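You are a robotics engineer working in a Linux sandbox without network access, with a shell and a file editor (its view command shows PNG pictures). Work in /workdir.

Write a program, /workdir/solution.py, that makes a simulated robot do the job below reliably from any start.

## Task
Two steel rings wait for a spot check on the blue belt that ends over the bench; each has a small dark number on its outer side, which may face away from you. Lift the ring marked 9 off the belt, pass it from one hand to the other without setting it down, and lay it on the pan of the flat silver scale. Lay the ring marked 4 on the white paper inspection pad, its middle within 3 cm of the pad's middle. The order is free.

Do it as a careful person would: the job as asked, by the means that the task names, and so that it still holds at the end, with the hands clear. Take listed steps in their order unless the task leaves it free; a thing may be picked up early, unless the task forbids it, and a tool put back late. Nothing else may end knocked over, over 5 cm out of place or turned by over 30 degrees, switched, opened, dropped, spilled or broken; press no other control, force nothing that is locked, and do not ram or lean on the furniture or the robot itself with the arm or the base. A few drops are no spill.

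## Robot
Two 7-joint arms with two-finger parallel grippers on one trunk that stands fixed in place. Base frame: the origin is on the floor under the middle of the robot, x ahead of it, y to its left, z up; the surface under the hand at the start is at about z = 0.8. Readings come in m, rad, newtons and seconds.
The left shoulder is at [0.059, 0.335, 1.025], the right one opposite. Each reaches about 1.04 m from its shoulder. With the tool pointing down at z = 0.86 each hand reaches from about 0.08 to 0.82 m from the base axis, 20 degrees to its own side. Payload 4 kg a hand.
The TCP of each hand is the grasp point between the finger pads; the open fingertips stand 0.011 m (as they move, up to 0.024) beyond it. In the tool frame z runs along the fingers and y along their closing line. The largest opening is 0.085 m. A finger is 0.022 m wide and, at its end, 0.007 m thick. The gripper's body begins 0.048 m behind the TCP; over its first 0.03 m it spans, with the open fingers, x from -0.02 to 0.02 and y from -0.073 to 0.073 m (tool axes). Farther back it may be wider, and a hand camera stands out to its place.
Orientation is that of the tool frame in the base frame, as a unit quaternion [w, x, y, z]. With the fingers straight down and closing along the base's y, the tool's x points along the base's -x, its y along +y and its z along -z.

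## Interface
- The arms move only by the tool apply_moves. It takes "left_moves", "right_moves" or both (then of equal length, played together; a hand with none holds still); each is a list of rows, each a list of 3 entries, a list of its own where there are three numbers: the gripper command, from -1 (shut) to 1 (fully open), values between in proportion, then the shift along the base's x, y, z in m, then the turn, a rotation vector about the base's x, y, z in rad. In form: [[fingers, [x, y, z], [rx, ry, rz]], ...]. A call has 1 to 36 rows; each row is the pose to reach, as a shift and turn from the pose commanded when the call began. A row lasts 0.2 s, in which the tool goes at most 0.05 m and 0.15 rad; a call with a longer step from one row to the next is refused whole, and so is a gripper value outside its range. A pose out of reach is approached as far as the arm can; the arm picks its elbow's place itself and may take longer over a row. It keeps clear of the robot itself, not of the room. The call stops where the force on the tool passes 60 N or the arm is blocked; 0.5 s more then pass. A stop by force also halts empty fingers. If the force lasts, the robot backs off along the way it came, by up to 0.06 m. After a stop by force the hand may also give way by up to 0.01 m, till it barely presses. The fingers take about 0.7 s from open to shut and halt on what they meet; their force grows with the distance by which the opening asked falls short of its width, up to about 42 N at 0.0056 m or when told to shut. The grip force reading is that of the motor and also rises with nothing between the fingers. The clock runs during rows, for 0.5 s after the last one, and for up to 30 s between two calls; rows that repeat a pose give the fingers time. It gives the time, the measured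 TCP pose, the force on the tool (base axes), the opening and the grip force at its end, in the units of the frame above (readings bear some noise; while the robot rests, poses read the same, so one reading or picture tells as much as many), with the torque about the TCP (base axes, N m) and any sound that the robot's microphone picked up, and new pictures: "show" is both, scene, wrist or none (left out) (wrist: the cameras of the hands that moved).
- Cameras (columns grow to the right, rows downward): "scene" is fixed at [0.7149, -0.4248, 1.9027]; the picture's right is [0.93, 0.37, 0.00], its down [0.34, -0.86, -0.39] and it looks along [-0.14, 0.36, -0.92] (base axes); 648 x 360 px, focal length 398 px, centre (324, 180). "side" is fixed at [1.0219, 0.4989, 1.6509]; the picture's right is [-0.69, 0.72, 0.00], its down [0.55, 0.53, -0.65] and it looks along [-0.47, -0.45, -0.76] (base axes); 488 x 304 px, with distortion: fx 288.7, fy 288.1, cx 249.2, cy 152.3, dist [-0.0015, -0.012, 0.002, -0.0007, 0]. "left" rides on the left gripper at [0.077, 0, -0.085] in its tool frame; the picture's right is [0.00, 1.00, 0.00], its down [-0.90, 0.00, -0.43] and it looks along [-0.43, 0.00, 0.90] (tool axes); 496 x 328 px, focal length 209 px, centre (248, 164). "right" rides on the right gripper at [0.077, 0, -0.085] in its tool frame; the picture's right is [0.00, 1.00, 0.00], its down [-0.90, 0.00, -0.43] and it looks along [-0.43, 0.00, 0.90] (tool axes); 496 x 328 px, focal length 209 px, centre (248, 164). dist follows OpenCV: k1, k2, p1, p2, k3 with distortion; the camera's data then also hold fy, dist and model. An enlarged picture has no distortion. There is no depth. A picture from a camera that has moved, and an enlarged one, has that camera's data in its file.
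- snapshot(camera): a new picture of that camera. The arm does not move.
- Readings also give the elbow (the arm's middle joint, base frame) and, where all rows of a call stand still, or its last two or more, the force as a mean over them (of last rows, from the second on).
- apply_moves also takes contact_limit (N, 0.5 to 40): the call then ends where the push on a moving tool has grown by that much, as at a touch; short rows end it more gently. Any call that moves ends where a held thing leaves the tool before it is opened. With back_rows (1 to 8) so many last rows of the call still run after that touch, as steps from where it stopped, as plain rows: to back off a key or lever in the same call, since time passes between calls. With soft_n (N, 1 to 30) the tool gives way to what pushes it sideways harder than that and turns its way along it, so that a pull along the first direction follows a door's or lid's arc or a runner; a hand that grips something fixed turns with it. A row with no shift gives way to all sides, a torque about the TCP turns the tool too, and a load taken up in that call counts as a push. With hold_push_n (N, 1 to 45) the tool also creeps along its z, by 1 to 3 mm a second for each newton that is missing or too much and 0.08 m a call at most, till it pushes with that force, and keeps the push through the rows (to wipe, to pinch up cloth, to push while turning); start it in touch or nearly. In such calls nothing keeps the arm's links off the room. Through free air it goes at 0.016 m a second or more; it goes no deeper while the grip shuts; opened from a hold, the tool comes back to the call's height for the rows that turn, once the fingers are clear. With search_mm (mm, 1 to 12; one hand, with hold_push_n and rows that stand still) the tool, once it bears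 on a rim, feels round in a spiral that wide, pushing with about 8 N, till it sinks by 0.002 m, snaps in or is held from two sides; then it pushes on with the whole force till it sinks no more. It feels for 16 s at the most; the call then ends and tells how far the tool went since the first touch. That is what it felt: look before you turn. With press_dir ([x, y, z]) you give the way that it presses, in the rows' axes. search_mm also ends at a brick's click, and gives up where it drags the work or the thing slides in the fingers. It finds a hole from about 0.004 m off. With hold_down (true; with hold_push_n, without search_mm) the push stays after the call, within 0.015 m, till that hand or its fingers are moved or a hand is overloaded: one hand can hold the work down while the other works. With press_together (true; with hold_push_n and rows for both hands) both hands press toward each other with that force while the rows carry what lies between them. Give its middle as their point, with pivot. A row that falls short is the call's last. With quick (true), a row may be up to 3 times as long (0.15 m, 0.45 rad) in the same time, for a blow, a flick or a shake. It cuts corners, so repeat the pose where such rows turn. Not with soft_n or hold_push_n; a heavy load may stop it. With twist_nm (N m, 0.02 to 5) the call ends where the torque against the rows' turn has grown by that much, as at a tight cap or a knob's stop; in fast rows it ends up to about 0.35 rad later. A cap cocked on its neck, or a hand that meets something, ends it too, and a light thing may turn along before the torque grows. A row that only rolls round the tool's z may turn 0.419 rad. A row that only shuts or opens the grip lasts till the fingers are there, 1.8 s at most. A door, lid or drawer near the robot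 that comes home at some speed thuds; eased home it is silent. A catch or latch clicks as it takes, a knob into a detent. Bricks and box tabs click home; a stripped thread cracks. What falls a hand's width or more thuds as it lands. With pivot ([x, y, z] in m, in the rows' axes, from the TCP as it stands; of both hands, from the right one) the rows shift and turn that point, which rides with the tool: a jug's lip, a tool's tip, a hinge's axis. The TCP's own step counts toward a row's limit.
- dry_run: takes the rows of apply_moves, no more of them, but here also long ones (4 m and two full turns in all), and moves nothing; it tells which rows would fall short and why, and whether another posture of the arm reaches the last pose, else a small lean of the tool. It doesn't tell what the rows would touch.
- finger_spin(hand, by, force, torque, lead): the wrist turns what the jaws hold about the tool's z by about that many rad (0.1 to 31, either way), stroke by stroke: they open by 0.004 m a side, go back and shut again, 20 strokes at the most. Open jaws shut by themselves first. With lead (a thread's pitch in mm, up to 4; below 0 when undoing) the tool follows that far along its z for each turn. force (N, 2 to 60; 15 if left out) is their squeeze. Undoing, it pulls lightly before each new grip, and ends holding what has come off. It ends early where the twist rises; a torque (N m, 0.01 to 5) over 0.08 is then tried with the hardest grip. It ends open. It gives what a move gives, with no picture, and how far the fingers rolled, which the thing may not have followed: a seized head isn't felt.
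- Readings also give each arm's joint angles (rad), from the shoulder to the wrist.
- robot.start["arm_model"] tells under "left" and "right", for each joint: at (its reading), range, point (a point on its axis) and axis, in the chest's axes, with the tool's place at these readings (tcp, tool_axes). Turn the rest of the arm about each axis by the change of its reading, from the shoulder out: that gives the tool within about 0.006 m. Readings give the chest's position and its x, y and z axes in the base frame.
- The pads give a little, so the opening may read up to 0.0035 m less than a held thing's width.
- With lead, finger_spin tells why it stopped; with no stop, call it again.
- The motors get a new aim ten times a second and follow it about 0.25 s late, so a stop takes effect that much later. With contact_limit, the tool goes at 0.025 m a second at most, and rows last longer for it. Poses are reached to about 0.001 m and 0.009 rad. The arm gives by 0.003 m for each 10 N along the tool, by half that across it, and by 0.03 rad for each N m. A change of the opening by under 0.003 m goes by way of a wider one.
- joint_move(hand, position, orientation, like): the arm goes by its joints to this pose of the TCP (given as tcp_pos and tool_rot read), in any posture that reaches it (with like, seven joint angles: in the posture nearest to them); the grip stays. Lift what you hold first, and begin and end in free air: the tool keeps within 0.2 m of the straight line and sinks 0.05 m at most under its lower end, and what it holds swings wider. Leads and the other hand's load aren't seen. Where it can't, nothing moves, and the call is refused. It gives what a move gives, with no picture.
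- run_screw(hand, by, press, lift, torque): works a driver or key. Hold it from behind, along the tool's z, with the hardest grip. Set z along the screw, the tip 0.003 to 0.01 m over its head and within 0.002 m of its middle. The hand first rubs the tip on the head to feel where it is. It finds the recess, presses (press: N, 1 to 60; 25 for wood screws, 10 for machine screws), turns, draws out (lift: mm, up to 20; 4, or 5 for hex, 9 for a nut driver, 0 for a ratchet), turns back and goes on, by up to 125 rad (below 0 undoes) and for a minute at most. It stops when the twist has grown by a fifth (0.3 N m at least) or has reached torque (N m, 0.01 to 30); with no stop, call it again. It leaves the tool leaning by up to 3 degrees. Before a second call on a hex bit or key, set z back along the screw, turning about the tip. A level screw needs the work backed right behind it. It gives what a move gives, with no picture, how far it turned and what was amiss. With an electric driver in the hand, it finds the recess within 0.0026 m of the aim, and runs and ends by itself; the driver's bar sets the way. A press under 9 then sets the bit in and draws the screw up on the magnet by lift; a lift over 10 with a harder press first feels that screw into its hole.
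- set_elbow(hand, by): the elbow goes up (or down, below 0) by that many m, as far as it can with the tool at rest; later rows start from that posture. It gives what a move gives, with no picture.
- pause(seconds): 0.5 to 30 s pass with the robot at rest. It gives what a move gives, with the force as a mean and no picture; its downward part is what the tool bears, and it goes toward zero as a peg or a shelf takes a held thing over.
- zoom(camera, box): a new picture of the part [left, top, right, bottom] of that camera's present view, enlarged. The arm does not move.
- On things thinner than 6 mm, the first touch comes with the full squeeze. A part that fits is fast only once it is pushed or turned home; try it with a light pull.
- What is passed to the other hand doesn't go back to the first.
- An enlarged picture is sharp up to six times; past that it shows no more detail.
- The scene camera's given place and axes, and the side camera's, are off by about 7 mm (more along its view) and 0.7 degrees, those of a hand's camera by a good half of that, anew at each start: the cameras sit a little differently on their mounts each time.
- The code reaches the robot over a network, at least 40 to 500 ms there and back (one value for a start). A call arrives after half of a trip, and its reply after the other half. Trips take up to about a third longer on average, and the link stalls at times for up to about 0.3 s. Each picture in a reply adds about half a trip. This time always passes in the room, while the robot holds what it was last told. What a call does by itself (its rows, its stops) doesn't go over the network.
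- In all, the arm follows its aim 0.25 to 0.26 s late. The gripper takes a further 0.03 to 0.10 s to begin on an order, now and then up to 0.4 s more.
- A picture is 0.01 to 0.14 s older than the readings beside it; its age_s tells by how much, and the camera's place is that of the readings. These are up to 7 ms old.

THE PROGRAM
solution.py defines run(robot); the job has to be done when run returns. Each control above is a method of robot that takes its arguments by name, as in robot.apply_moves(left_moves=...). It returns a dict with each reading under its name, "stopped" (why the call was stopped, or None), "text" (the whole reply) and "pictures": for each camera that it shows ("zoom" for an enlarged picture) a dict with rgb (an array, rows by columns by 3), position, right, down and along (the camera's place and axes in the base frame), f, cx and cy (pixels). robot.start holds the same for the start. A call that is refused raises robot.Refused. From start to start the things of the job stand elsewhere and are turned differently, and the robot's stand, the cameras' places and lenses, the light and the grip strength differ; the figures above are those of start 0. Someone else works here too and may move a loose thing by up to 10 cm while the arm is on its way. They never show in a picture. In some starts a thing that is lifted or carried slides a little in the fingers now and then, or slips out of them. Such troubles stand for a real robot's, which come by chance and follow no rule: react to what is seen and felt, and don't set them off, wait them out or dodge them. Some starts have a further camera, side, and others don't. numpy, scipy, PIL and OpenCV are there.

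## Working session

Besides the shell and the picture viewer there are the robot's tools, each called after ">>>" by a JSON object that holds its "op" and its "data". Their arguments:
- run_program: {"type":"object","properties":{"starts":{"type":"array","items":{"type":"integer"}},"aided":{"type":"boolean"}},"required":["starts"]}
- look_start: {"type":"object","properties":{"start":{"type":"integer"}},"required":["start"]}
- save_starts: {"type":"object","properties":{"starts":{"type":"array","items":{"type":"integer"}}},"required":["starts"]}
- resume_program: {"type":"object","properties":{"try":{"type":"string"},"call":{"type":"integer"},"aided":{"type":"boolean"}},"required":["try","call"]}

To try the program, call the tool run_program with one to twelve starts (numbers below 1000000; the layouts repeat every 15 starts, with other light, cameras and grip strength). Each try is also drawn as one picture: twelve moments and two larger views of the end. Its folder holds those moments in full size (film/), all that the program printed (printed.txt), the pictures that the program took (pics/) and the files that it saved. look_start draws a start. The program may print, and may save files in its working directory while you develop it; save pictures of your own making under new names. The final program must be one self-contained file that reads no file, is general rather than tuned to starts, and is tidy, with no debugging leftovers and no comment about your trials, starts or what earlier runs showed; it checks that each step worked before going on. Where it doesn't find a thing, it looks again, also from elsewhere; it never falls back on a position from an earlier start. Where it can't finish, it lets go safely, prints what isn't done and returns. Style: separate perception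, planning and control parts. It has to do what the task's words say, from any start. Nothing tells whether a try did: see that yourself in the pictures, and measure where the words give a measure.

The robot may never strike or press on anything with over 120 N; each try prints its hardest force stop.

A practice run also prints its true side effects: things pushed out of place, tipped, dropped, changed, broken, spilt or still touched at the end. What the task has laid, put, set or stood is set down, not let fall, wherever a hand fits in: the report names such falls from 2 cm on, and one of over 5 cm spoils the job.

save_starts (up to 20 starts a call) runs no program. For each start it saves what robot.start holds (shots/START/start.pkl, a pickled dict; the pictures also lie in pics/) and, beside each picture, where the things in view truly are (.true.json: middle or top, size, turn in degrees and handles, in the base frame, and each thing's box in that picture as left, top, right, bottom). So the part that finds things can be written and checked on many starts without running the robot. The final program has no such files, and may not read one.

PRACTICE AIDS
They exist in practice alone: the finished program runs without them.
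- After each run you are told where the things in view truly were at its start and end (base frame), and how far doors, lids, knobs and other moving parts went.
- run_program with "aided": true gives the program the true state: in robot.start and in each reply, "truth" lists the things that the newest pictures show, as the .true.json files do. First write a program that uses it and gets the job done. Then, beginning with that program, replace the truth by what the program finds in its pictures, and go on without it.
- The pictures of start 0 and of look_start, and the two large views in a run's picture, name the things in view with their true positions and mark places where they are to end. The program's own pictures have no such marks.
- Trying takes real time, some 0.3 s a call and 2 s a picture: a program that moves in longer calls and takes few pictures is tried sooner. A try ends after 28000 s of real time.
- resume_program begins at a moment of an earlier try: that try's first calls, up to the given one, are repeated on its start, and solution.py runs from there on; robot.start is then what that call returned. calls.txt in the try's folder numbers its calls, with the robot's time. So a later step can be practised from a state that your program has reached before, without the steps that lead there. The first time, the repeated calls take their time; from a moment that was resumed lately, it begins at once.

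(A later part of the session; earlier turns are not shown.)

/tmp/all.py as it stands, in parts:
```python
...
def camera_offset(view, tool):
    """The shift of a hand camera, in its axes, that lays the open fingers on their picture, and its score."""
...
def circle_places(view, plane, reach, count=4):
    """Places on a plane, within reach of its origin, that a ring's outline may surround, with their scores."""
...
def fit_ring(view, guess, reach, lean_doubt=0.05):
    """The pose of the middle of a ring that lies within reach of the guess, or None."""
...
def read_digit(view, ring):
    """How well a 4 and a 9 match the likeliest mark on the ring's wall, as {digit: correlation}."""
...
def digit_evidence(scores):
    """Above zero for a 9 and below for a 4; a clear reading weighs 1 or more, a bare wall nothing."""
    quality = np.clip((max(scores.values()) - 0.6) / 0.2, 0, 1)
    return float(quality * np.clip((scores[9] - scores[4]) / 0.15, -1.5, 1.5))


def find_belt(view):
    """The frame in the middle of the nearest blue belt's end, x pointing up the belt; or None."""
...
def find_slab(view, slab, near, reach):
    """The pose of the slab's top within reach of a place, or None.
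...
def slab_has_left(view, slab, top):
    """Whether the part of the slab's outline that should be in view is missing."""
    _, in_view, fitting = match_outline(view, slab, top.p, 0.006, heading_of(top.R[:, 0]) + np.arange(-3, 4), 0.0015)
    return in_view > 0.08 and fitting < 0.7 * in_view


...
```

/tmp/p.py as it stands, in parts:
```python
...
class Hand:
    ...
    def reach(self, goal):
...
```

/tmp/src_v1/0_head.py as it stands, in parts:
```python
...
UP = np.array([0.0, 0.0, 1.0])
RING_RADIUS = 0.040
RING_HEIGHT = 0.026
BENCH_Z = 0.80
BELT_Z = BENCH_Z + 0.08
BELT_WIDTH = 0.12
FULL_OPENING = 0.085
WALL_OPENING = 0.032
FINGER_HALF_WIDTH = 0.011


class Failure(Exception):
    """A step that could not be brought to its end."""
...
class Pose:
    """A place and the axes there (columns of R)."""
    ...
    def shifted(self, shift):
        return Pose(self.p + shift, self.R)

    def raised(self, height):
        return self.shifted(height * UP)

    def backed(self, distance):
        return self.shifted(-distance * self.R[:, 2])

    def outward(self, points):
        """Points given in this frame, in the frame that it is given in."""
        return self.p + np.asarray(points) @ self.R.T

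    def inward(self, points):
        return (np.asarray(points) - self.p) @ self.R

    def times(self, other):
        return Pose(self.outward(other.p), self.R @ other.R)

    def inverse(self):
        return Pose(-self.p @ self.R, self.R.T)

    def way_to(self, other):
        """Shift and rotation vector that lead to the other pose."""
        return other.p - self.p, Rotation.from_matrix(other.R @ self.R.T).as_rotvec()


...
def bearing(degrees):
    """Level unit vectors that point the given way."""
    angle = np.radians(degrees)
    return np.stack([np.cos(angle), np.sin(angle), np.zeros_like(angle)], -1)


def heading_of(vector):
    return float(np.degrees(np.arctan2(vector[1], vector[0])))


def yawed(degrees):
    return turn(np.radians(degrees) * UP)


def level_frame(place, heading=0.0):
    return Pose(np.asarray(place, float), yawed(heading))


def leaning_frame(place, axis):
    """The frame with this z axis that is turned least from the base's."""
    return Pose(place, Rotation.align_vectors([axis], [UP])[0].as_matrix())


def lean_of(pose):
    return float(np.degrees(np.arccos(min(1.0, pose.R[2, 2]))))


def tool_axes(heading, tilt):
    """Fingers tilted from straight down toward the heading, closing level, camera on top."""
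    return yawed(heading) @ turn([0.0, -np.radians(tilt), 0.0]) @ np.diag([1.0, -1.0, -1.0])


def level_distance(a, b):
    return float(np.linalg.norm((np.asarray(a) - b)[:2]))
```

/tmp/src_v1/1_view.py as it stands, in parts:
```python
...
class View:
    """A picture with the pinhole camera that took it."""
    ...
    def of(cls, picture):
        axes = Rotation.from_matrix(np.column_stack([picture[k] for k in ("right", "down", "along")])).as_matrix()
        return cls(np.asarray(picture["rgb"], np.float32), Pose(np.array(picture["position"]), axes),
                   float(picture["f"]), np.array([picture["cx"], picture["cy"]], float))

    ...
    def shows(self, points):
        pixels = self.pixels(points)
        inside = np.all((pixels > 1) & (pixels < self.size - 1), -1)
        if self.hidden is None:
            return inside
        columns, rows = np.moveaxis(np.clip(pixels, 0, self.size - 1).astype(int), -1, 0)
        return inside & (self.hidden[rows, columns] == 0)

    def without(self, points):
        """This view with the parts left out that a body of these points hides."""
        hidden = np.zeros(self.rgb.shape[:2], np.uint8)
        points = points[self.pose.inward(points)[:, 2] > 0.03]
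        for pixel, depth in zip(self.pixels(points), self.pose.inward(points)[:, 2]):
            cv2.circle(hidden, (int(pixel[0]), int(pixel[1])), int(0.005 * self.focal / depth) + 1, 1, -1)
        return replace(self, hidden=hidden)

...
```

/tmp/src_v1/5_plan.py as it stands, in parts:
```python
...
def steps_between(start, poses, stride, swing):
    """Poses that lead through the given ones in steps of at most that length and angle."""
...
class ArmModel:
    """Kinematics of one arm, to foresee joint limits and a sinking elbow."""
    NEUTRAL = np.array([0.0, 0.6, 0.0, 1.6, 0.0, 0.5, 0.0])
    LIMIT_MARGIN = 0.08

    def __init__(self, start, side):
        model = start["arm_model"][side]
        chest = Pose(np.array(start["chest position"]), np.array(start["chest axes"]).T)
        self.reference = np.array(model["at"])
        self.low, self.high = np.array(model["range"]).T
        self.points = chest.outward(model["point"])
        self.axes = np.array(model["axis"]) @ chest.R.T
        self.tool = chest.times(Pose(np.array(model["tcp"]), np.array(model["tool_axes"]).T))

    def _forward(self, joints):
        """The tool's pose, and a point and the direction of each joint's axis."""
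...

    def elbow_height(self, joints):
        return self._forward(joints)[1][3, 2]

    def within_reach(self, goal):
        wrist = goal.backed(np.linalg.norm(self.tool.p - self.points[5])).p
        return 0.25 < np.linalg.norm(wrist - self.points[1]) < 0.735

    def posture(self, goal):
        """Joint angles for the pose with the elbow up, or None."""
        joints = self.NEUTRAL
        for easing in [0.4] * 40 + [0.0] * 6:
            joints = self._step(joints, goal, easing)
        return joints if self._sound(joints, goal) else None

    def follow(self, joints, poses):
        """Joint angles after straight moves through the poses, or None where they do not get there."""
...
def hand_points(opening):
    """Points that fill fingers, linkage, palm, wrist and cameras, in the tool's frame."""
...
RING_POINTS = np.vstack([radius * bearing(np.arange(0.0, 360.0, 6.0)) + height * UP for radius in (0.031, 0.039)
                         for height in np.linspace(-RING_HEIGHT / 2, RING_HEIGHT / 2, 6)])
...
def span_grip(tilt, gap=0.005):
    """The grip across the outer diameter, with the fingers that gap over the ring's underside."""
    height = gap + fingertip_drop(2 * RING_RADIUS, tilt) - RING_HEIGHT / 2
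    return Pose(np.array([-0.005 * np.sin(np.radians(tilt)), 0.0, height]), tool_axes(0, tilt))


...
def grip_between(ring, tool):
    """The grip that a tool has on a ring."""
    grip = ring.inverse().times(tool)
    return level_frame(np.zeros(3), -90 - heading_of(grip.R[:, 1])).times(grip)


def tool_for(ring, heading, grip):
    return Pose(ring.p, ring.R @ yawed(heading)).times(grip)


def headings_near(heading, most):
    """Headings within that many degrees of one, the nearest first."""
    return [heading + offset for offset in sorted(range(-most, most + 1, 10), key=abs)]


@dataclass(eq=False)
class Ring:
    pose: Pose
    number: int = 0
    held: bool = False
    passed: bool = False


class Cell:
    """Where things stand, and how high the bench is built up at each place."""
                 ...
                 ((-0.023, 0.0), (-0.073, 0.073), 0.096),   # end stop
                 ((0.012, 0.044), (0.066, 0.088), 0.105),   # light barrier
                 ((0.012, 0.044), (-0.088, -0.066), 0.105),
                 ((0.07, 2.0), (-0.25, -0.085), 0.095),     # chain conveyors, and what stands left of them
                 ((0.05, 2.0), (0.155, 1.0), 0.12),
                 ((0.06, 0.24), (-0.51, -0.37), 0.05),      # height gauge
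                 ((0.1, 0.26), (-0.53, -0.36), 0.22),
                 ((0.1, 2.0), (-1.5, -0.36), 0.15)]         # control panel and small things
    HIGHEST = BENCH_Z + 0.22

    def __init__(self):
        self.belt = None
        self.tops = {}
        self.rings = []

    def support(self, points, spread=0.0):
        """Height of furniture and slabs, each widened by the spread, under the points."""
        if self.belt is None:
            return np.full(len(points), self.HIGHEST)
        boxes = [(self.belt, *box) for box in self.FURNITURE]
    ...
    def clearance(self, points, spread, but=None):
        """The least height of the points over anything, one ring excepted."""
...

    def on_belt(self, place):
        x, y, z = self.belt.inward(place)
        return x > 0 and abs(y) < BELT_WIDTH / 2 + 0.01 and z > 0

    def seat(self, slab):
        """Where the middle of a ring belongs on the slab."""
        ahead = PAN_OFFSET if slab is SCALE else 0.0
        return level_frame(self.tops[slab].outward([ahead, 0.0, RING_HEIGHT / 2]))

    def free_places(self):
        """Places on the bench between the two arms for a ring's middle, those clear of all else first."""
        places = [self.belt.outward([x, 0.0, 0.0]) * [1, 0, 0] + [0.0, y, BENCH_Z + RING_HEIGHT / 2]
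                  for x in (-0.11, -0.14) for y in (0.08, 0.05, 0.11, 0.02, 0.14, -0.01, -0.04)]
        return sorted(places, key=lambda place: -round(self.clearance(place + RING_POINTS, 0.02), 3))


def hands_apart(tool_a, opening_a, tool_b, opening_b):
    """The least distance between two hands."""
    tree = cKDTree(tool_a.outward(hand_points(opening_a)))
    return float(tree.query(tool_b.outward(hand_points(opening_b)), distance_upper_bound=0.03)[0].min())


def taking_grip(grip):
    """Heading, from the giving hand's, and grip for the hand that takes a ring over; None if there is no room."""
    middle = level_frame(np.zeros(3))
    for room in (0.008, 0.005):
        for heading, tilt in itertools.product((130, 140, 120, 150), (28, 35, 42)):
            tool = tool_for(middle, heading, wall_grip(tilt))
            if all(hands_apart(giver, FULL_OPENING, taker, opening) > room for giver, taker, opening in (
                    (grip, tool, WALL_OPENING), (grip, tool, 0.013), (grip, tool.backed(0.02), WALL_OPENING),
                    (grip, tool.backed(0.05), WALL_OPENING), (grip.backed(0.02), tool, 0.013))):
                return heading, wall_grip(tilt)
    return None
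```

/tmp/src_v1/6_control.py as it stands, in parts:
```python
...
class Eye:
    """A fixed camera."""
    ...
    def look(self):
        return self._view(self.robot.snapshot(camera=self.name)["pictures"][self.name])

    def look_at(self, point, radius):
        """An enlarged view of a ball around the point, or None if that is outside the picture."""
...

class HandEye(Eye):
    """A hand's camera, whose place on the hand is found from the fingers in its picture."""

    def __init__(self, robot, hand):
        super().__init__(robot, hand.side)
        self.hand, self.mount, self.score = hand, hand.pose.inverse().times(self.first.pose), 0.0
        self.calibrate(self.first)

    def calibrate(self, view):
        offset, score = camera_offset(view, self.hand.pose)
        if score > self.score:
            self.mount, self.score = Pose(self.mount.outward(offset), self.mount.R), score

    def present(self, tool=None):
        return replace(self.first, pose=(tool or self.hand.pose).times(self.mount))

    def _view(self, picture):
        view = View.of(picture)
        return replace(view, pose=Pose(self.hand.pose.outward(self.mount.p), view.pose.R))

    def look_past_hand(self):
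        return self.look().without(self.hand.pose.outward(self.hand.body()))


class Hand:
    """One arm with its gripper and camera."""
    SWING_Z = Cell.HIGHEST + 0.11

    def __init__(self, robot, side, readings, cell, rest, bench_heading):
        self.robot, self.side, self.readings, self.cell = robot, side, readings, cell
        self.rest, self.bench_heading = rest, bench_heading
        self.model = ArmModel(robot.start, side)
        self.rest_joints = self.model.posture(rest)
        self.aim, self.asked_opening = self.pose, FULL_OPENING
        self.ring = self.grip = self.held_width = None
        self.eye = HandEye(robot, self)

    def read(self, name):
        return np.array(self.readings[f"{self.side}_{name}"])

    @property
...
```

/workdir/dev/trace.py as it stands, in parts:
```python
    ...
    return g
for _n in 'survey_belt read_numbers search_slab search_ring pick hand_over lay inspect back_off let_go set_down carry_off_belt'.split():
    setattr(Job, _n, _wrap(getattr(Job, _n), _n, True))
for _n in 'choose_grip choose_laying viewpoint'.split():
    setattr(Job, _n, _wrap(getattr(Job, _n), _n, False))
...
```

```bash
cd /workdir; python3 - <<'E'
import re
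p=open('src/5_plan.py').read()

p=p.replace('''    def elbow_height(self, joints):
        return self._forward(joints)[1][3, 2]
''','''    def elbow_height(self, joints):
        return self._forward(joints)[1][3, 2]

    def overreach(self, place):
        """How far a place lies beyond the distance at which the arm still lifts a ring."""
        return max(0.0, level_distance(place, self.points[0]) - self.LIFTING_REACH)
''').replace('''    LIMIT_MARGIN = 0.08
''','''    LIMIT_MARGIN = 0.08
    LIFTING_REACH = 0.89
''')

p=p.replace('''def tool_for(ring, heading, grip):
    return Pose(ring.p, ring.R @ yawed(heading)).times(grip)


def headings_near(heading, most):
    """Headings within that many degrees of one, the nearest first."""
    return [heading + offset for offset in sorted(range(-most, most + 1, 10), key=abs)]
''','''def tool_for(ring, heading, grip):
    return Pose(ring.p, ring.R @ yawed(heading)).times(grip)


def hand_with_ring(grip):
    """Points of a hand and the ring that it holds in this grip, in the tool's frame."""
    opening = WALL_OPENING if abs(grip.p[1]) > RING_RADIUS / 2 else FULL_OPENING
    return np.vstack([hand_points(opening), grip.inward(RING_POINTS)])


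def headings_near(heading, most, step=10):
    """Headings within that many degrees of one, the nearest first."""
    return [heading + sign * offset for offset in range(0, most + 1, step) for sign in (-1, 1)][1:]
''')

p=p.replace('''    passed: bool = False
''','''    lost: bool = False
    passed: bool = False

    @property
    def slab(self):
        return SCALE if self.number == 9 else PAD

    @property
    def to_pass(self):
        return self.number == 9 and not self.passed
''')

p=p.replace('''    HIGHEST = BENCH_Z + 0.22

    def __init__''','''    HIGHEST = BENCH_Z + 0.22
    FRONT_EDGE = -0.29

    def __init__''')

a=p.index('    def on_belt(self, place):')
b=p.index('def hands_apart(')
p=p[:a]+'''    def on_belt(self, place):
        x, y, z = self.belt.inward(place)
        return x > 0 and abs(y) < BELT_WIDTH / 2 + 0.01 and z > 0

    def over_open_bench(self, place):
        """Whether a ring that fell from there would land on flat ground, clear of the edge and the other ring."""
        return (self.belt.inward(place)[0] > self.FRONT_EDGE + 0.1
                and self.support(place + RING_POINTS[::6]).max() <= BENCH_Z + SCALE.height
                and all(ring.held or level_distance(place, ring.pose.p) > 2.4 * RING_RADIUS for ring in self.rings))

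    def way_round(self, start, goal):
        """Places to pass through so that a carried ring does not cross over the other one."""
        way = (goal - start) * [1, 1, 0]
        for lying in (ring.pose.p for ring in self.rings if not ring.held):
            share = (lying - start) @ way / max(way @ way, 1e-6)
            nearest = start + share * (goal - start)
            if 0 < share < 1 and level_distance(nearest, lying) < 2.4 * RING_RADIUS:
                aside = 2.8 * RING_RADIUS * np.cross(UP, way) / np.linalg.norm(way)
                sides = [np.r_[(lying + sign * aside)[:2], nearest[2]] for sign in (1, -1)]
                return sorted(filter(self.over_open_bench, sides), key=lambda side: level_distance(side, nearest))[:1]
        return []

    def seat(self, slab):
        """Where the middle of a ring belongs on the slab."""
        ahead = PAN_OFFSET if slab is SCALE else 0.0
        return level_frame(self.tops[slab].outward([ahead, 0.0, RING_HEIGHT / 2]))

    def free_seats(self):
        """Places for a ring's middle on the bare bench between the two arms."""
        places = [self.belt.outward([x, 0.0, 0.0]) * [1, 0, 0] + [0.0, y, BENCH_Z + RING_HEIGHT / 2]
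                  for x in (-0.11, -0.14, -0.07, -0.18, -0.03) for y in (0.08, 0.05, 0.11, 0.02, 0.14, -0.01, -0.04, 0.18)]
        return [level_frame(place) for place in places
                if self.over_open_bench(place) and self.clearance(place + RING_POINTS, 0.015) > -0.001]


'''+p[b:]

p+='''

# Each of the following yields, best first, pairs of a choice and the tool poses that it asks the arm to reach.
# A camera is a hand camera's view in the tool's frame, without what the hand and its load hide.

def pick_options(cell, ring, tilt, headings):
    """Headings and grips with which the open hand fits round a lying ring."""
    for gap, heading in itertools.product((0.005, 0.012), headings):
        grip = span_grip(tilt, gap)
        tool = tool_for(ring.pose, heading, grip)
        if cell.clearance(tool.outward(hand_points(FULL_OPENING)), 0.003, but=ring) > 0.001:
            yield (heading, grip), [tool_for(ring.pose.backed(-HOVER - 0.01), heading, grip), tool]


def laying_options(cell, seat, grip, headings, but=None):
    """Headings at which a ring in this grip can be laid at the seat."""
    body = hand_with_ring(grip)
    for room, heading in itertools.product((0.015, 0.004), headings):
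        tool = tool_for(seat, heading, grip)
        if cell.clearance(tool.outward(body), room, but) > -0.002:
            yield heading, [tool.raised(HOVER), tool]


def belt_exits(cell, place, grip, heading):
    """Ways along the belt's middle and over its end, so that the held ring stays over flat ground."""
    stations = [(0.14, 0.3)] * int(cell.belt.inward(place)[0] > 0.17) + [(-0.07, 1.0)]
    for last in (np.clip(heading, -70, 70), np.copysign(70, heading), -70):
        poses = [tool_for(level_frame(cell.belt.outward([x, 0, 0.05])), share * last, grip) for x, share in stations]
        yield poses, poses


def outlooks(cell, camera, grip, slab, heading):
    """Places for a held ring from which the camera sees most of the slab past it."""
    outline = slab.outline(0.01)[0]
    outline = cell.tops[slab].outward(np.column_stack([outline.real, outline.imag, np.zeros(len(outline))]))
    for height, back, azimuth in itertools.product((0.06, 0.1, 0.15), (0.11, 0.14), headings_near(heading, 120, 20)):
        place = cell.seat(slab).raised(height).shifted(-back * bearing(azimuth))
        tool = tool_for(place, heading, grip)
        if cell.over_open_bench(place.p) and camera.shows(tool.inward(outline)).mean() > 0.72:
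            yield place, [tool]


def overhead_views(cell, camera, place, height, headings):
    """Poses of the empty hand in which its camera looks at a place from that height."""
    for heading, tilt in itertools.product(headings, (30, 45, 15)):
        axes = tool_axes(heading, tilt)
        sight = axes @ camera.pose.R[:, 2]
        tool = Pose(place + sight * height / sight[2] - axes @ camera.pose.p, axes)
        if cell.clearance(tool.outward(hand_points(FULL_OPENING)), 0.02) > 0.025:
            yield tool, [tool]


def side_views(cell, camera, place, azimuth):
    """Poses of the empty hand in which its camera sees a whole ring from that side."""
    for out, heading, tilt in itertools.product((0.21, 0.13), (0, -25, 25, -50, 50, -75), (45, 35, 55, 20, 5)):
        axes = tool_axes(heading, tilt)
        tool = Pose(place + out * bearing(azimuth) + 0.22 * UP - axes @ camera.pose.p, axes)
        if (camera.shows(tool.inward(place + 1.15 * RING_POINTS[::7])).all()
                and cell.clearance(tool.outward(hand_points(FULL_OPENING)), 0.03) > 0.04):
            yield tool, [tool]
'''
open('src/5_plan.py','w').write(p)

h=open('src/0_head.py').read()
h=h.replace('''FINGER_HALF_WIDTH = 0.011
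''','''FINGER_HALF_WIDTH = 0.011
HOVER = 0.032
''').rstrip('\n')+'\n'
open('src/0_head.py','w').write(h)
E
head -5 src/1_view.py | cat -A | head -5; tail -3 src/0_head.py
python3 - <<'E'
c=open('/workdir/src/6_control.py').read()
a=c.index('class HandEye(Eye):')
head=c[:a]
rest='''class HandEye(Eye):
    """A hand's camera, whose place on the hand is found from the fingers in its picture."""

    def __init__(self, robot, hand):
        super().__init__(robot, hand.side)
        self.hand, self.mount, self.score = hand, hand.pose.inverse().times(self.first.pose), 0.0
        self.calibrate(self.first)

    def calibrate(self, view):
        offset, score = camera_offset(view, self.hand.pose)
        if score > self.score:
            self.mount, self.score = Pose(self.mount.outward(offset), self.mount.R), score

    def present(self):
        return replace(self.first, pose=self.hand.pose.times(self.mount))

    def in_tool_frame(self):
        return replace(self.first, pose=self.mount).without(self.hand.body())

    def _view(self, picture):
        view = View.of(picture)
        return replace(view, pose=Pose(self.hand.pose.outward(self.mount.p), view.pose.R))

    def look_past_hand(self):
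        return self.look().without(self.hand.pose.outward(self.hand.body()))


class Hand:
    """One arm with its gripper and camera."""
    SWING_Z = Cell.HIGHEST + 0.11

    def __init__(self, robot, side, readings, cell, rest, bench_heading):
        self.robot, self.side, self.readings, self.cell = robot, side, readings, cell
        self.rest, self.bench_heading = rest, bench_heading
        self.model = ArmModel(robot.start, side)
        self.rest_joints = self.model.posture(rest)
        self.aim, self.asked_opening = self.pose, FULL_OPENING
        self.ring = self.grip = self.held_width = None
        self.eye = HandEye(robot, self)

    def read(self, name):
        return np.array(self.readings[f"{self.side}_{name}"])

    @property
    def pose(self):
        return Pose(self.read("tcp_pos"), Rotation.from_quat(np.roll(self.read("tool_rot"), -1)).as_matrix())

    @property
    def heading(self):
        return heading_of(self.aim.R[:, 1]) + 90

    def body(self):
        """Points of the hand and what it holds, in the tool's frame."""
        points = hand_points(round(float(np.clip(self.read("width"), 0, FULL_OPENING)), 3))
        return points if self.ring is None else np.vstack([points, self.grip.inward(RING_POINTS)])

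    def held_pose(self):
        ring = self.pose.times(self.grip.inverse())
        return leaning_frame(ring.p, ring.R[:, 2])

    # Moves

    def _call(self, control, goal, **arguments):
        """Run a control that should end at the goal. Gives the reason if it did not."""
        try:
            reply = control(**arguments)
        except self.robot.Refused as refusal:
            raise Failure(f"a move of the {self.side} hand was refused: {refusal}") from None
        self.readings.update(reply)
        shift, rotation = self.pose.way_to(goal)
        short = np.linalg.norm(shift) > 0.008 or np.linalg.norm(rotation) > 0.05
        reason = reply["stopped"] or ("it fell short" if short else None)
        self.aim = self.pose if reason else goal
        return reason

    def _play(self, steps, **options):
        fingers = 2 * self.asked_opening / FULL_OPENING - 1
        rows = [[fingers, *(part.tolist() for part in self.aim.way_to(step))] for step in steps]
        return self._call(self.robot.apply_moves, steps[-1], **{f"{self.side}_moves": rows}, **options)

    def _confirm(self, reason):
        self.check_hold()
        if reason:
            raise Failure(f"the {self.side} hand did not arrive: {reason}")

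    def glide(self, poses, stride=0.04):
        """Straight moves through the poses."""
        steps = steps_between(self.aim, poses, stride, 0.13)
        steps.append(steps[-1])
        for first in range(0, len(steps), 30):
            self._confirm(self._play(steps[first:first + 30]))

    def feel(self, shift, force=5.0):
        """A slow move that ends at a touch; tells whether it did."""
        steps = steps_between(self.aim, [self.aim.shifted(shift)], 0.04, 0.13)
        touched = self._play(steps + steps[-1:], contact_limit=force) is not None
        self.check_hold()
        return touched

    def settle(self, goal):
        """Go to a pose close by and take out the error that friction in the joints leaves."""
        self.glide([goal], stride=0.015)
        for _ in range(3):
            error = goal.p - self.pose.p
            if np.linalg.norm(error) < 0.0007:
                break
            self.glide([self.aim.shifted(error)])

    def _route(self, goals, by_rest=False):
        """The poses that lead through the goals from here or from rest, or None if the arm cannot follow them."""
        start, joints = (self.rest, self.rest_joints) if by_rest else (self.aim, self.read("joint angles"))
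        route = self.cell.route(start, goals, self.body())
        return route if self.model.follow(joints, route) is not None else None

    def can_go(self, goals):
        return self._route(goals) is not None

    def choose(self, options, by_rest=(False, True)):
        """From pairs of a choice and its poses, the first choice that the arm can do; direct ways come first."""
        options = [(choice, goals) for choice, goals in options if self.model.within_reach(goals[-1])]
        for detour, (choice, goals) in itertools.product(by_rest, options):
            if self._route(goals, detour):
                return choice
        return None

    def travel(self, *goals):
        """Through free air and over whatever is in the way."""
        if not self.can_go(goals):
            self.lift_elbow()
        if not self.can_go(goals):
            self.swing_to_rest()
        route = self._route(goals)
        if route is None:
            raise Failure(f"the {self.side} arm has no way to {goals[-1].p.round(2)}")
        self.glide(route)
        self.lift_elbow()

    def lift_elbow(self):
        best = self.model.posture(self.aim)
        sag = 0.0 if best is None else self.model.elbow_height(best) - self.read("elbow")[2]
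        if sag > 0.04:
            self._call(self.robot.set_elbow, self.aim, hand=self.side, by=float(sag))
            self.check_hold()

    def swing_to_rest(self):
        """Rise well over everything, then go by the joints into the resting posture."""
        rise = self.SWING_Z - self.aim.p[2]
        if rise > 0:
            high = [self.aim.raised(rise).shifted(-pull * bearing(self.heading)) for pull in (0, 0.1, 0.2, 0.3, -0.1)]
            self.glide(next(filter(None, (self._route([pose]) for pose in high)), high[:1]))
        orientation = np.roll(Rotation.from_matrix(self.rest.R).as_quat(), 1)
        self._confirm(self._call(self.robot.joint_move, self.rest, hand=self.side, position=self.rest.p.tolist(),
                                 orientation=orientation.tolist(), like=self.rest_joints.tolist()))

    def park(self):
        if np.linalg.norm(self.aim.p - self.rest.p) > 0.01 or not np.allclose(self.aim.R, self.rest.R, atol=0.05):
            self.travel(self.rest)

    # Fingers

    def open_to(self, opening):
        self.asked_opening = opening
        if self._play([self.aim] * 3):
            self._play([self.aim] * 3)

    def take(self, ring, least, most):
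        """Close on the ring; if the width is not in that range, open again."""
        opening = self.asked_opening
        self.open_to(0.0)
        if not least < self.read("width") < most:
            self.open_to(opening)
            raise Failure(f"the {self.side} fingers did not close on the ring")
        self.ring, self.grip, self.held_width = ring, grip_between(ring.pose, self.pose), float(self.read("width"))
        ring.held = True

    def release(self):
        ring, self.ring = self.ring, None
        self.open_to(WALL_OPENING if self.held_width < WALL_OPENING else FULL_OPENING)
        return ring

    def check_hold(self):
        """Keep track of the held ring, and give up the step if it has left the fingers."""
        if self.ring is None:
            return
        self.ring.pose = self.held_pose()
        if self.read("width") < self.held_width - 0.005:
            self.ring.held, self.ring.lost, self.ring = False, True, None
            raise Failure(f"the ring slipped out of the {self.side} hand")

    def look_at_load(self):
        """Measure how the held ring lies in the fingers now."""
        guess = self.held_pose()
        view = self.eye.look_at(guess.p, 0.062)
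        seen = view and fit_ring(view, guess, 0.02, lean_doubt=0.2)
        if seen:
            self.ring.pose, self.grip = seen, grip_between(seen, self.pose)


class Job:
    """The steps of the spot check, each with its own check."""
    SPAN_WIDTHS = (0.076, 0.083)
    WALL_WIDTHS = (0.007, 0.021)
    TOLERANCE = 0.02
    PASSING_HEIGHT = 0.045
    VEERS = (0, 0, 0, 20, -20, 50, -50, 90, 0, 130)

    def __init__(self, robot):
        readings, self.cell = dict(robot.start), Cell()
        self.left = Hand(robot, "left", readings, self.cell, Pose(np.array([0.64, 0.3, 1.24]), tool_axes(0, 36)), -80)
        self.right = Hand(robot, "right", readings, self.cell,
                          Pose(np.array([0.42, -0.37, 1.14]), tool_axes(70, 28)), 70)
        self.fixed_eyes = [Eye(robot, name) for name in ("scene", "side") if name in robot.start["pictures"]]
        self.veer = 0
        self.done = set()

    def other(self, hand):
        return self.right if hand is self.left else self.left

    def hand_for(self, ring):
        return self.right if ring.passed else self.left

    def headings(self, hand, place, step=10):
        """The hand's headings at a place, the likeliest first; they veer off after repeated failures."""
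        if self.cell.on_belt(place):
            return headings_near(self.veer / 5, 40, step)
        return headings_near(hand.bench_heading + self.veer, 180, step)

    # Looking

    def prepare(self):
        for hand in (self.right, self.left):
            hand.swing_to_rest()
            hand.eye.calibrate(hand.eye.look_at(hand.pose.p, 0.05))

    def survey_belt(self):
        """Find the belt and its two rings, the nearer one first."""
        hints = [find_belt(eye.first) for eye in self.fixed_eyes]
        spots = [belt.outward([0.11, 0, 0]) for belt in hints if belt]
        spots += [self.left.rest.p + [0, side, 0] for side in (0, 0.2, -0.2)]
        for spot in spots:
            self.left.travel(Pose(np.r_[spot[:2], self.left.rest.p[2]], self.left.rest.R))
            view = self.left.eye.look()
            belt = find_belt(view)
            if belt and view.without(self.left.pose.outward(self.left.body())).shows(belt.outward([0.01, 0, 0])):
                self.cell.belt = belt
                break
        else:
            raise Failure("the belt was not found")
        rings = []
        for ahead in (0.0, 0.15, -0.06):
            self.left.travel(self.left.aim.shifted(ahead * belt.R[:, 0] - abs(ahead) / 2 * UP))
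            for pose in self.rings_in_view(self.left.eye, belt.outward([0.3, 0, 0]), (0.3, 0.06), rings, 2):
                rings += [pose] if self.cell.on_belt(pose.p) else []
            if len(rings) >= 2:
                self.cell.rings = [Ring(pose) for pose in sorted(rings, key=lambda pose: pose.p[0])[:2]]
                return
        raise Failure("two rings were not found on the belt")

    def rings_in_view(self, eye, near, reach, known, wanted):
        """Poses of up to so many rings within reach of a place, other than the known ones."""
        view, places, found = eye.look(), [], []
        for level in (BENCH_Z + PAD.height / 2, BENCH_Z + SCALE.height, BELT_Z):
            plane = level_frame([*near[:2], level + RING_HEIGHT])
            places += [(score, place) for place, score in circle_places(view, plane, reach, 5)
                       if abs(self.cell.support(place[None])[0] - level) < 0.014 + 0.01 * (level < BELT_Z)]
        for _, place in sorted(places, key=lambda item: -item[0])[:6]:
            if len(found) < wanted and all(level_distance(place, pose.p) > 0.05 for pose in known + found):
                close = eye.look_at(place, 0.06)
                pose = close and fit_ring(close, level_frame(place).raised(-RING_HEIGHT / 2), 0.015)
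                if pose and all(level_distance(pose.p, other.p) > 0.03 for other in known + found):
                    found.append(pose)
        return found

    def read_numbers(self):
        """Look at the rings from one side after the other until their numbers are clear."""
        near, far = self.cell.rings

        def evidence(eye):
            total = 0.0
            for ring, sign in ((near, 1), (far, -1)):
                view = eye.look_at(ring.pose.p, 0.065)
                pose = view and fit_ring(view, ring.pose, 0.035)
                total += sign * digit_evidence(read_digit(view, pose)) if pose else 0.0
            return total

        near_is_nine = sum(evidence(eye) for eye in [self.left.eye] + self.fixed_eyes)
        for ring, azimuth in itertools.product((near, far), (180, -100, 90, 0, -50, 135, 45, -140)):
            if abs(near_is_nine) >= 1:
                break
            tool = self.left.choose(side_views(self.cell, self.left.eye.in_tool_frame(), ring.pose.p, azimuth))
            if tool:
                self.left.travel(tool)
                near_is_nine += evidence(self.left.eye)
        if abs(near_is_nine) < 0.3:
            raise Failure("the numbers could not be read")
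        near.number, far.number = (9, 4) if near_is_nine > 0 else (4, 9)

    def spot_slab(self, slab, view, near=None):
        """Look for the slab near a pose, or all over the bench; tells whether it was found."""
        anywhere = level_frame([self.cell.belt.p[0] - 0.08, -0.05, BENCH_Z])
        top = find_slab(view, slab, near or anywhere, 0.13 if near else (0.22, 0.5))
        if top:
            self.cell.tops[slab] = top
        return top is not None

    def search_slab(self, slab):
        """Look for the slab all over the bench, with the fixed cameras and then with a free hand."""
        if any(self.spot_slab(slab, eye.look()) for eye in self.fixed_eyes):
            return
        for hand in (self.right, self.left):
            if hand.ring is None and self.other(hand).ring is None:
                self.other(hand).park()
            for y in ((-0.37, -0.2) if hand is self.right else (0.3, 0.15)) if hand.ring is None else ():
                hand.travel(Pose(np.array([0.42, y, 1.14]), tool_axes(hand.bench_heading, 30)))
                found = self.spot_slab(slab, hand.eye.look_past_hand())
                hand.park()
                if found:
                    return
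        raise Failure(f"the {slab.name} was not found")

    def look_down_on(self, hand, place, height):
        """Bring the empty hand's camera about that high over a place; tells whether it got there."""
        camera = hand.eye.in_tool_frame()
        tool = hand.choose(overhead_views(self.cell, camera, place, height, self.headings(hand, place, 20)))
        if tool:
            hand.travel(tool)
        return tool is not None

    def search_ring(self, hand, ring):
        """Find a ring that is not where it was last seen."""
        others = [other.pose for other in self.cell.rings if other is not ring]
        last, belt = np.r_[ring.pose.p[:2], self.cell.support(ring.pose.p[None]) + RING_HEIGHT], self.cell.belt
        spots = [(last, 0.25)] + [(belt.outward(spot), 0.36) for spot in (
            (-0.1, -0.2, -0.06), (0.25, 0, 0.02), (-0.1, 0.1, -0.06), (-0.1, -0.5, -0.06))]
        for spot, height in spots:
            eyes = [hand.eye] if self.look_down_on(hand, spot, height) else []
            for eye in eyes + self.fixed_eyes:
                for pose in self.rings_in_view(eye, spot, 0.22, others, 1):
                    ring.pose, ring.lost = pose, False
                    return
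        raise Failure(f"ring {ring.number} was not found")

    def see_again(self, hand, ring):
        """Measure a lying ring from where the hand is, or search it if it has gone; gives how far off it was."""
        before, view = ring.pose.p, hand.eye.look_at(ring.pose.p, 0.065)
        seen = view and fit_ring(view, ring.pose, 0.02)
        if seen and all(other is ring or level_distance(seen.p, other.pose.p) > 0.03 for other in self.cell.rings):
            ring.pose = seen
            return np.linalg.norm(seen.p - before)
        self.search_ring(hand, ring)
        return np.inf

    # Handling

    def choose_grip(self, hand, ring):
        """Heading and grip for taking a lying ring; if there is one, such that the next step can be done with it."""
        seat, choices = self.cell.seat(ring.slab), []
        for tilt in (53, 57, 35, 20, 5) if ring.to_pass else (35, 20, 45, 53, 57, 5):
            choice = hand.choose(pick_options(self.cell, ring, tilt, self.headings(hand, ring.pose.p)))
            if choice:
                layings = laying_options(self.cell, seat, choice[1], self.headings(hand, seat.p), but=ring)
                if ring.to_pass or hand.choose(layings, by_rest=[True]) is not None:
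                    return choice
                choices.append(choice)
        if not choices:
            raise Failure(f"there is no room to take ring {ring.number}")
        return choices[0]

    def pick(self, hand, ring):
        self.other(hand).park()
        hand.open_to(FULL_OPENING)
        if ring.lost:
            self.search_ring(hand, ring)
        for _ in range(6):
            heading, grip = self.choose_grip(hand, ring)
            hand.travel(tool_for(ring.pose.backed(-HOVER), heading, grip))
            if self.see_again(hand, ring) < 0.007:
                break
        else:
            raise Failure(f"ring {ring.number} did not stay in view")
        hand.settle(tool_for(ring.pose.backed(-HOVER), heading, grip))
        if hand.feel(-HOVER * ring.pose.R[:, 2]):
            raise Failure(f"the fingers met something on their way around ring {ring.number}")
        hand.take(ring, *self.SPAN_WIDTHS)
        drawn = hand.aim.raised(0.004).shifted(-hand.model.overreach(hand.aim.p) * bearing(heading))
        hand.glide([drawn, drawn.raised(0.026).backed(0.008)], stride=0.01)

    def leave_belt(self, hand, heading):
        """Bring a ring that is held over the belt to the bench, turning toward the heading."""
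        if self.cell.on_belt(hand.ring.pose.p + 0.05 * self.cell.belt.R[:, 0]):
            poses = hand.choose(belt_exits(self.cell, hand.ring.pose.p, hand.grip, heading))
            if poses:
                hand.travel(*poses)

    def carry(self, hand, place, heading):
        self.leave_belt(hand, heading)
        stations = [*map(level_frame, self.cell.way_round(hand.ring.pose.p, place.p)), place]
        goals = [tool_for(station, heading, hand.grip) for station in stations]
        hand.travel(*(goals if hand.can_go(goals) else goals[-1:]))

    def hand_over(self, ring):
        giver, taker = self.left, self.right
        place = (self.cell.free_seats() or [self.cell.seat(SCALE)])[0].raised(self.PASSING_HEIGHT)
        self.carry(giver, place, giver.bench_heading)
        giver.look_at_load()
        if lean_of(ring.pose) > 4:
            self.carry(giver, place, giver.bench_heading)
        taking = taking_grip(giver.grip)
        if taking is None:
            self.put_aside(giver)
            raise Failure("the ring lay in the fingers so that the other hand had no room")
        heading, grip = giver.bench_heading + taking[0], taking[1]
        taker.open_to(WALL_OPENING)
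        taker.travel(tool_for(ring.pose, heading, grip).backed(0.1))
        for distance in (0.06, HOVER):
            giver.check_hold()
            giver.look_at_load()
            taker.glide([tool_for(ring.pose, heading, grip).backed(distance)], stride=0.02)
        giver.check_hold()
        giver.look_at_load()
        taker.settle(tool_for(ring.pose, heading, grip).backed(HOVER))
        if taker.feel(HOVER * taker.aim.R[:, 2]):
            raise Failure("the taking hand met something")
        giver.check_hold()
        taker.take(ring, *self.WALL_WIDTHS)
        giver.release()
        taker.check_hold()
        ring.passed = True
        giver.glide([giver.aim.backed(0.055)], stride=0.012)
        giver.glide([giver.aim.backed(0.06).raised(0.04)])
        taker.check_hold()

    def laying_heading(self, hand, seat):
        return hand.choose(laying_options(self.cell, seat, hand.grip, self.headings(hand, seat.p)))

    def set_down(self, hand, seat, heading):
        """From just over the seat, lower the held ring until it is borne, let go, and rise."""
        hand.look_at_load()
        hand.glide([tool_for(seat.raised(0.025), heading, hand.grip)], stride=0.015)
        if not hand.feel(-0.035 * UP, force=4.0) or hand.ring.pose.p[2] > seat.p[2] + 0.014:
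            hand.glide([hand.aim.raised(0.03)], stride=0.015)
            raise Failure("the ring did not come down on its place")
        hand.release().held = False
        hand.glide([hand.aim.raised(0.05)], stride=0.015)

    def put_aside(self, hand):
        """Set the held ring down on the bare bench."""
        for seat in self.cell.free_seats():
            heading = self.laying_heading(hand, seat)
            if heading is not None:
                self.carry(hand, seat.raised(HOVER), heading)
                self.set_down(hand, seat, heading)
                return
        raise Failure(f"there is no free place for ring {hand.ring.number}")

    def plan_laying(self, hand, slab):
        """The heading for laying the held ring on the slab. With none, the ring is put aside for a new grip."""
        heading = self.laying_heading(hand, self.cell.seat(slab))
        if heading is None:
            self.put_aside(hand)
            raise Failure(f"the hand had no room at the {slab.name} with this grip")
        return heading

    def lay(self, hand, slab):
        self.other(hand).park()
        for _ in range(3):
            heading = self.plan_laying(hand, slab)
            self.leave_belt(hand, heading)
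            outlook = hand.choose(outlooks(self.cell, hand.eye.in_tool_frame(), hand.grip, slab, heading))
            self.carry(hand, outlook or self.cell.seat(slab).raised(0.12), heading)
            if not self.spot_slab(slab, hand.eye.look_past_hand(), self.cell.tops[slab]):
                self.search_slab(slab)
            hand.look_at_load()
            heading = self.plan_laying(hand, slab)
            self.carry(hand, self.cell.seat(slab).raised(HOVER), heading)
            if not slab_has_left(hand.eye.look_past_hand(), slab, self.cell.tops[slab]):
                break
        self.set_down(hand, self.cell.seat(slab), heading)

    def inspect(self, ring):
        """See that the ring lies flat in its place."""
        hand, slab = self.hand_for(ring), ring.slab
        self.other(hand).park()
        hand.open_to(FULL_OPENING)
        self.look_down_on(hand, ring.pose.p, 0.27)
        if not self.spot_slab(slab, hand.eye.look_past_hand(), self.cell.tops[slab]):
            self.search_slab(slab)
        self.see_again(hand, ring)
        offset = level_distance(ring.pose.p, self.cell.seat(slab).p)
        if offset > self.TOLERANCE or lean_of(ring.pose) > 5:
            raise Failure(f"it lies {100 * offset:.1f} cm off its place and leans by {lean_of(ring.pose):.0f} degrees")

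    def back_off(self):
        """After a failed step, draw empty hands back from whatever they are at."""
        for hand in (self.right, self.left):
            with suppress(Failure):
                hand.check_hold()
        for hand in (self.right, self.left):
            if hand.ring is None and hand.aim.p[2] < Cell.HIGHEST:
                with suppress(Failure):
                    hand.open_to(hand.asked_opening or FULL_OPENING)
                    narrow = hand.asked_opening < FULL_OPENING
                    hand.glide([hand.aim.backed(0.07) if narrow else hand.aim.raised(0.04).backed(0.01)], stride=0.015)

    def deliver(self, ring):
        """Bring a ring to its place, taking up the work again from wherever a step has failed."""
        self.done.discard(ring.number)
        for self.veer in self.VEERS:
            try:
                if not ring.held:
                    self.pick(self.hand_for(ring), ring)
                if ring.to_pass:
                    self.hand_over(ring)
                self.lay(self.hand_for(ring), ring.slab)
                self.inspect(ring)
                self.done.add(ring.number)
                break
            except Failure as trouble:
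                print(f"Ring {ring.number}: {trouble}.")
                self.back_off()
        self.let_go()

    def let_go(self):
        """Set down whatever is still held."""
        for hand, self.veer in itertools.product((self.right, self.left), (0, 50, -50, 0)):
            if hand.ring is not None:
                with suppress(Failure):
                    self.put_aside(hand)

    def work(self):
        self.prepare()
        self.survey_belt()
        for slab in (PAD, SCALE):
            self.search_slab(slab)
        self.read_numbers()
        for ring in self.cell.rings:
            self.deliver(ring)
        first = self.cell.rings[0]
        if first.number in self.done:
            try:
                self.inspect(first)
            except Failure as trouble:
                print(f"Ring {first.number}: {trouble}.")
                self.deliver(first)


def run(robot):
    job = Job(robot)
    try:
        job.work()
    except Failure as trouble:
        print(f"Stopped: {trouble}.")
        job.let_go()
    for hand in (job.left, job.right):
        with suppress(Failure):
            hand.park()
    for number, place in ((9, "passed from hand to hand and laid on the scale"), (4, "laid on the inspection pad")):
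        print(f"Ring {number} was {place}." if number in job.done else f"Not done: ring {number} was not {place}.")
'''
open('/workdir/src/6_control.py','w').write(head+rest)
t=open('/workdir/dev/trace.py').read()
t=t.replace("let_go set_down carry_off_belt'","set_down put_aside carry'").replace("'choose_grip choose_laying viewpoint'","'choose_grip laying_heading'")
open('/workdir/dev/trace.py','w').write(t)
E
./build.sh; awk 'length>120' src/*.py
```

```text
$
$
# ---------------------------------------------------------------- perception$
$
@dataclass(frozen=True)$

def level_distance(a, b):
    return float(np.linalg.norm((np.asarray(a) - b)[:2]))
                  for x in (-0.11, -0.14, -0.07, -0.18, -0.03) for y in (0.08, 0.05, 0.11, 0.02, 0.14, -0.01, -0.04, 0.18)]
```

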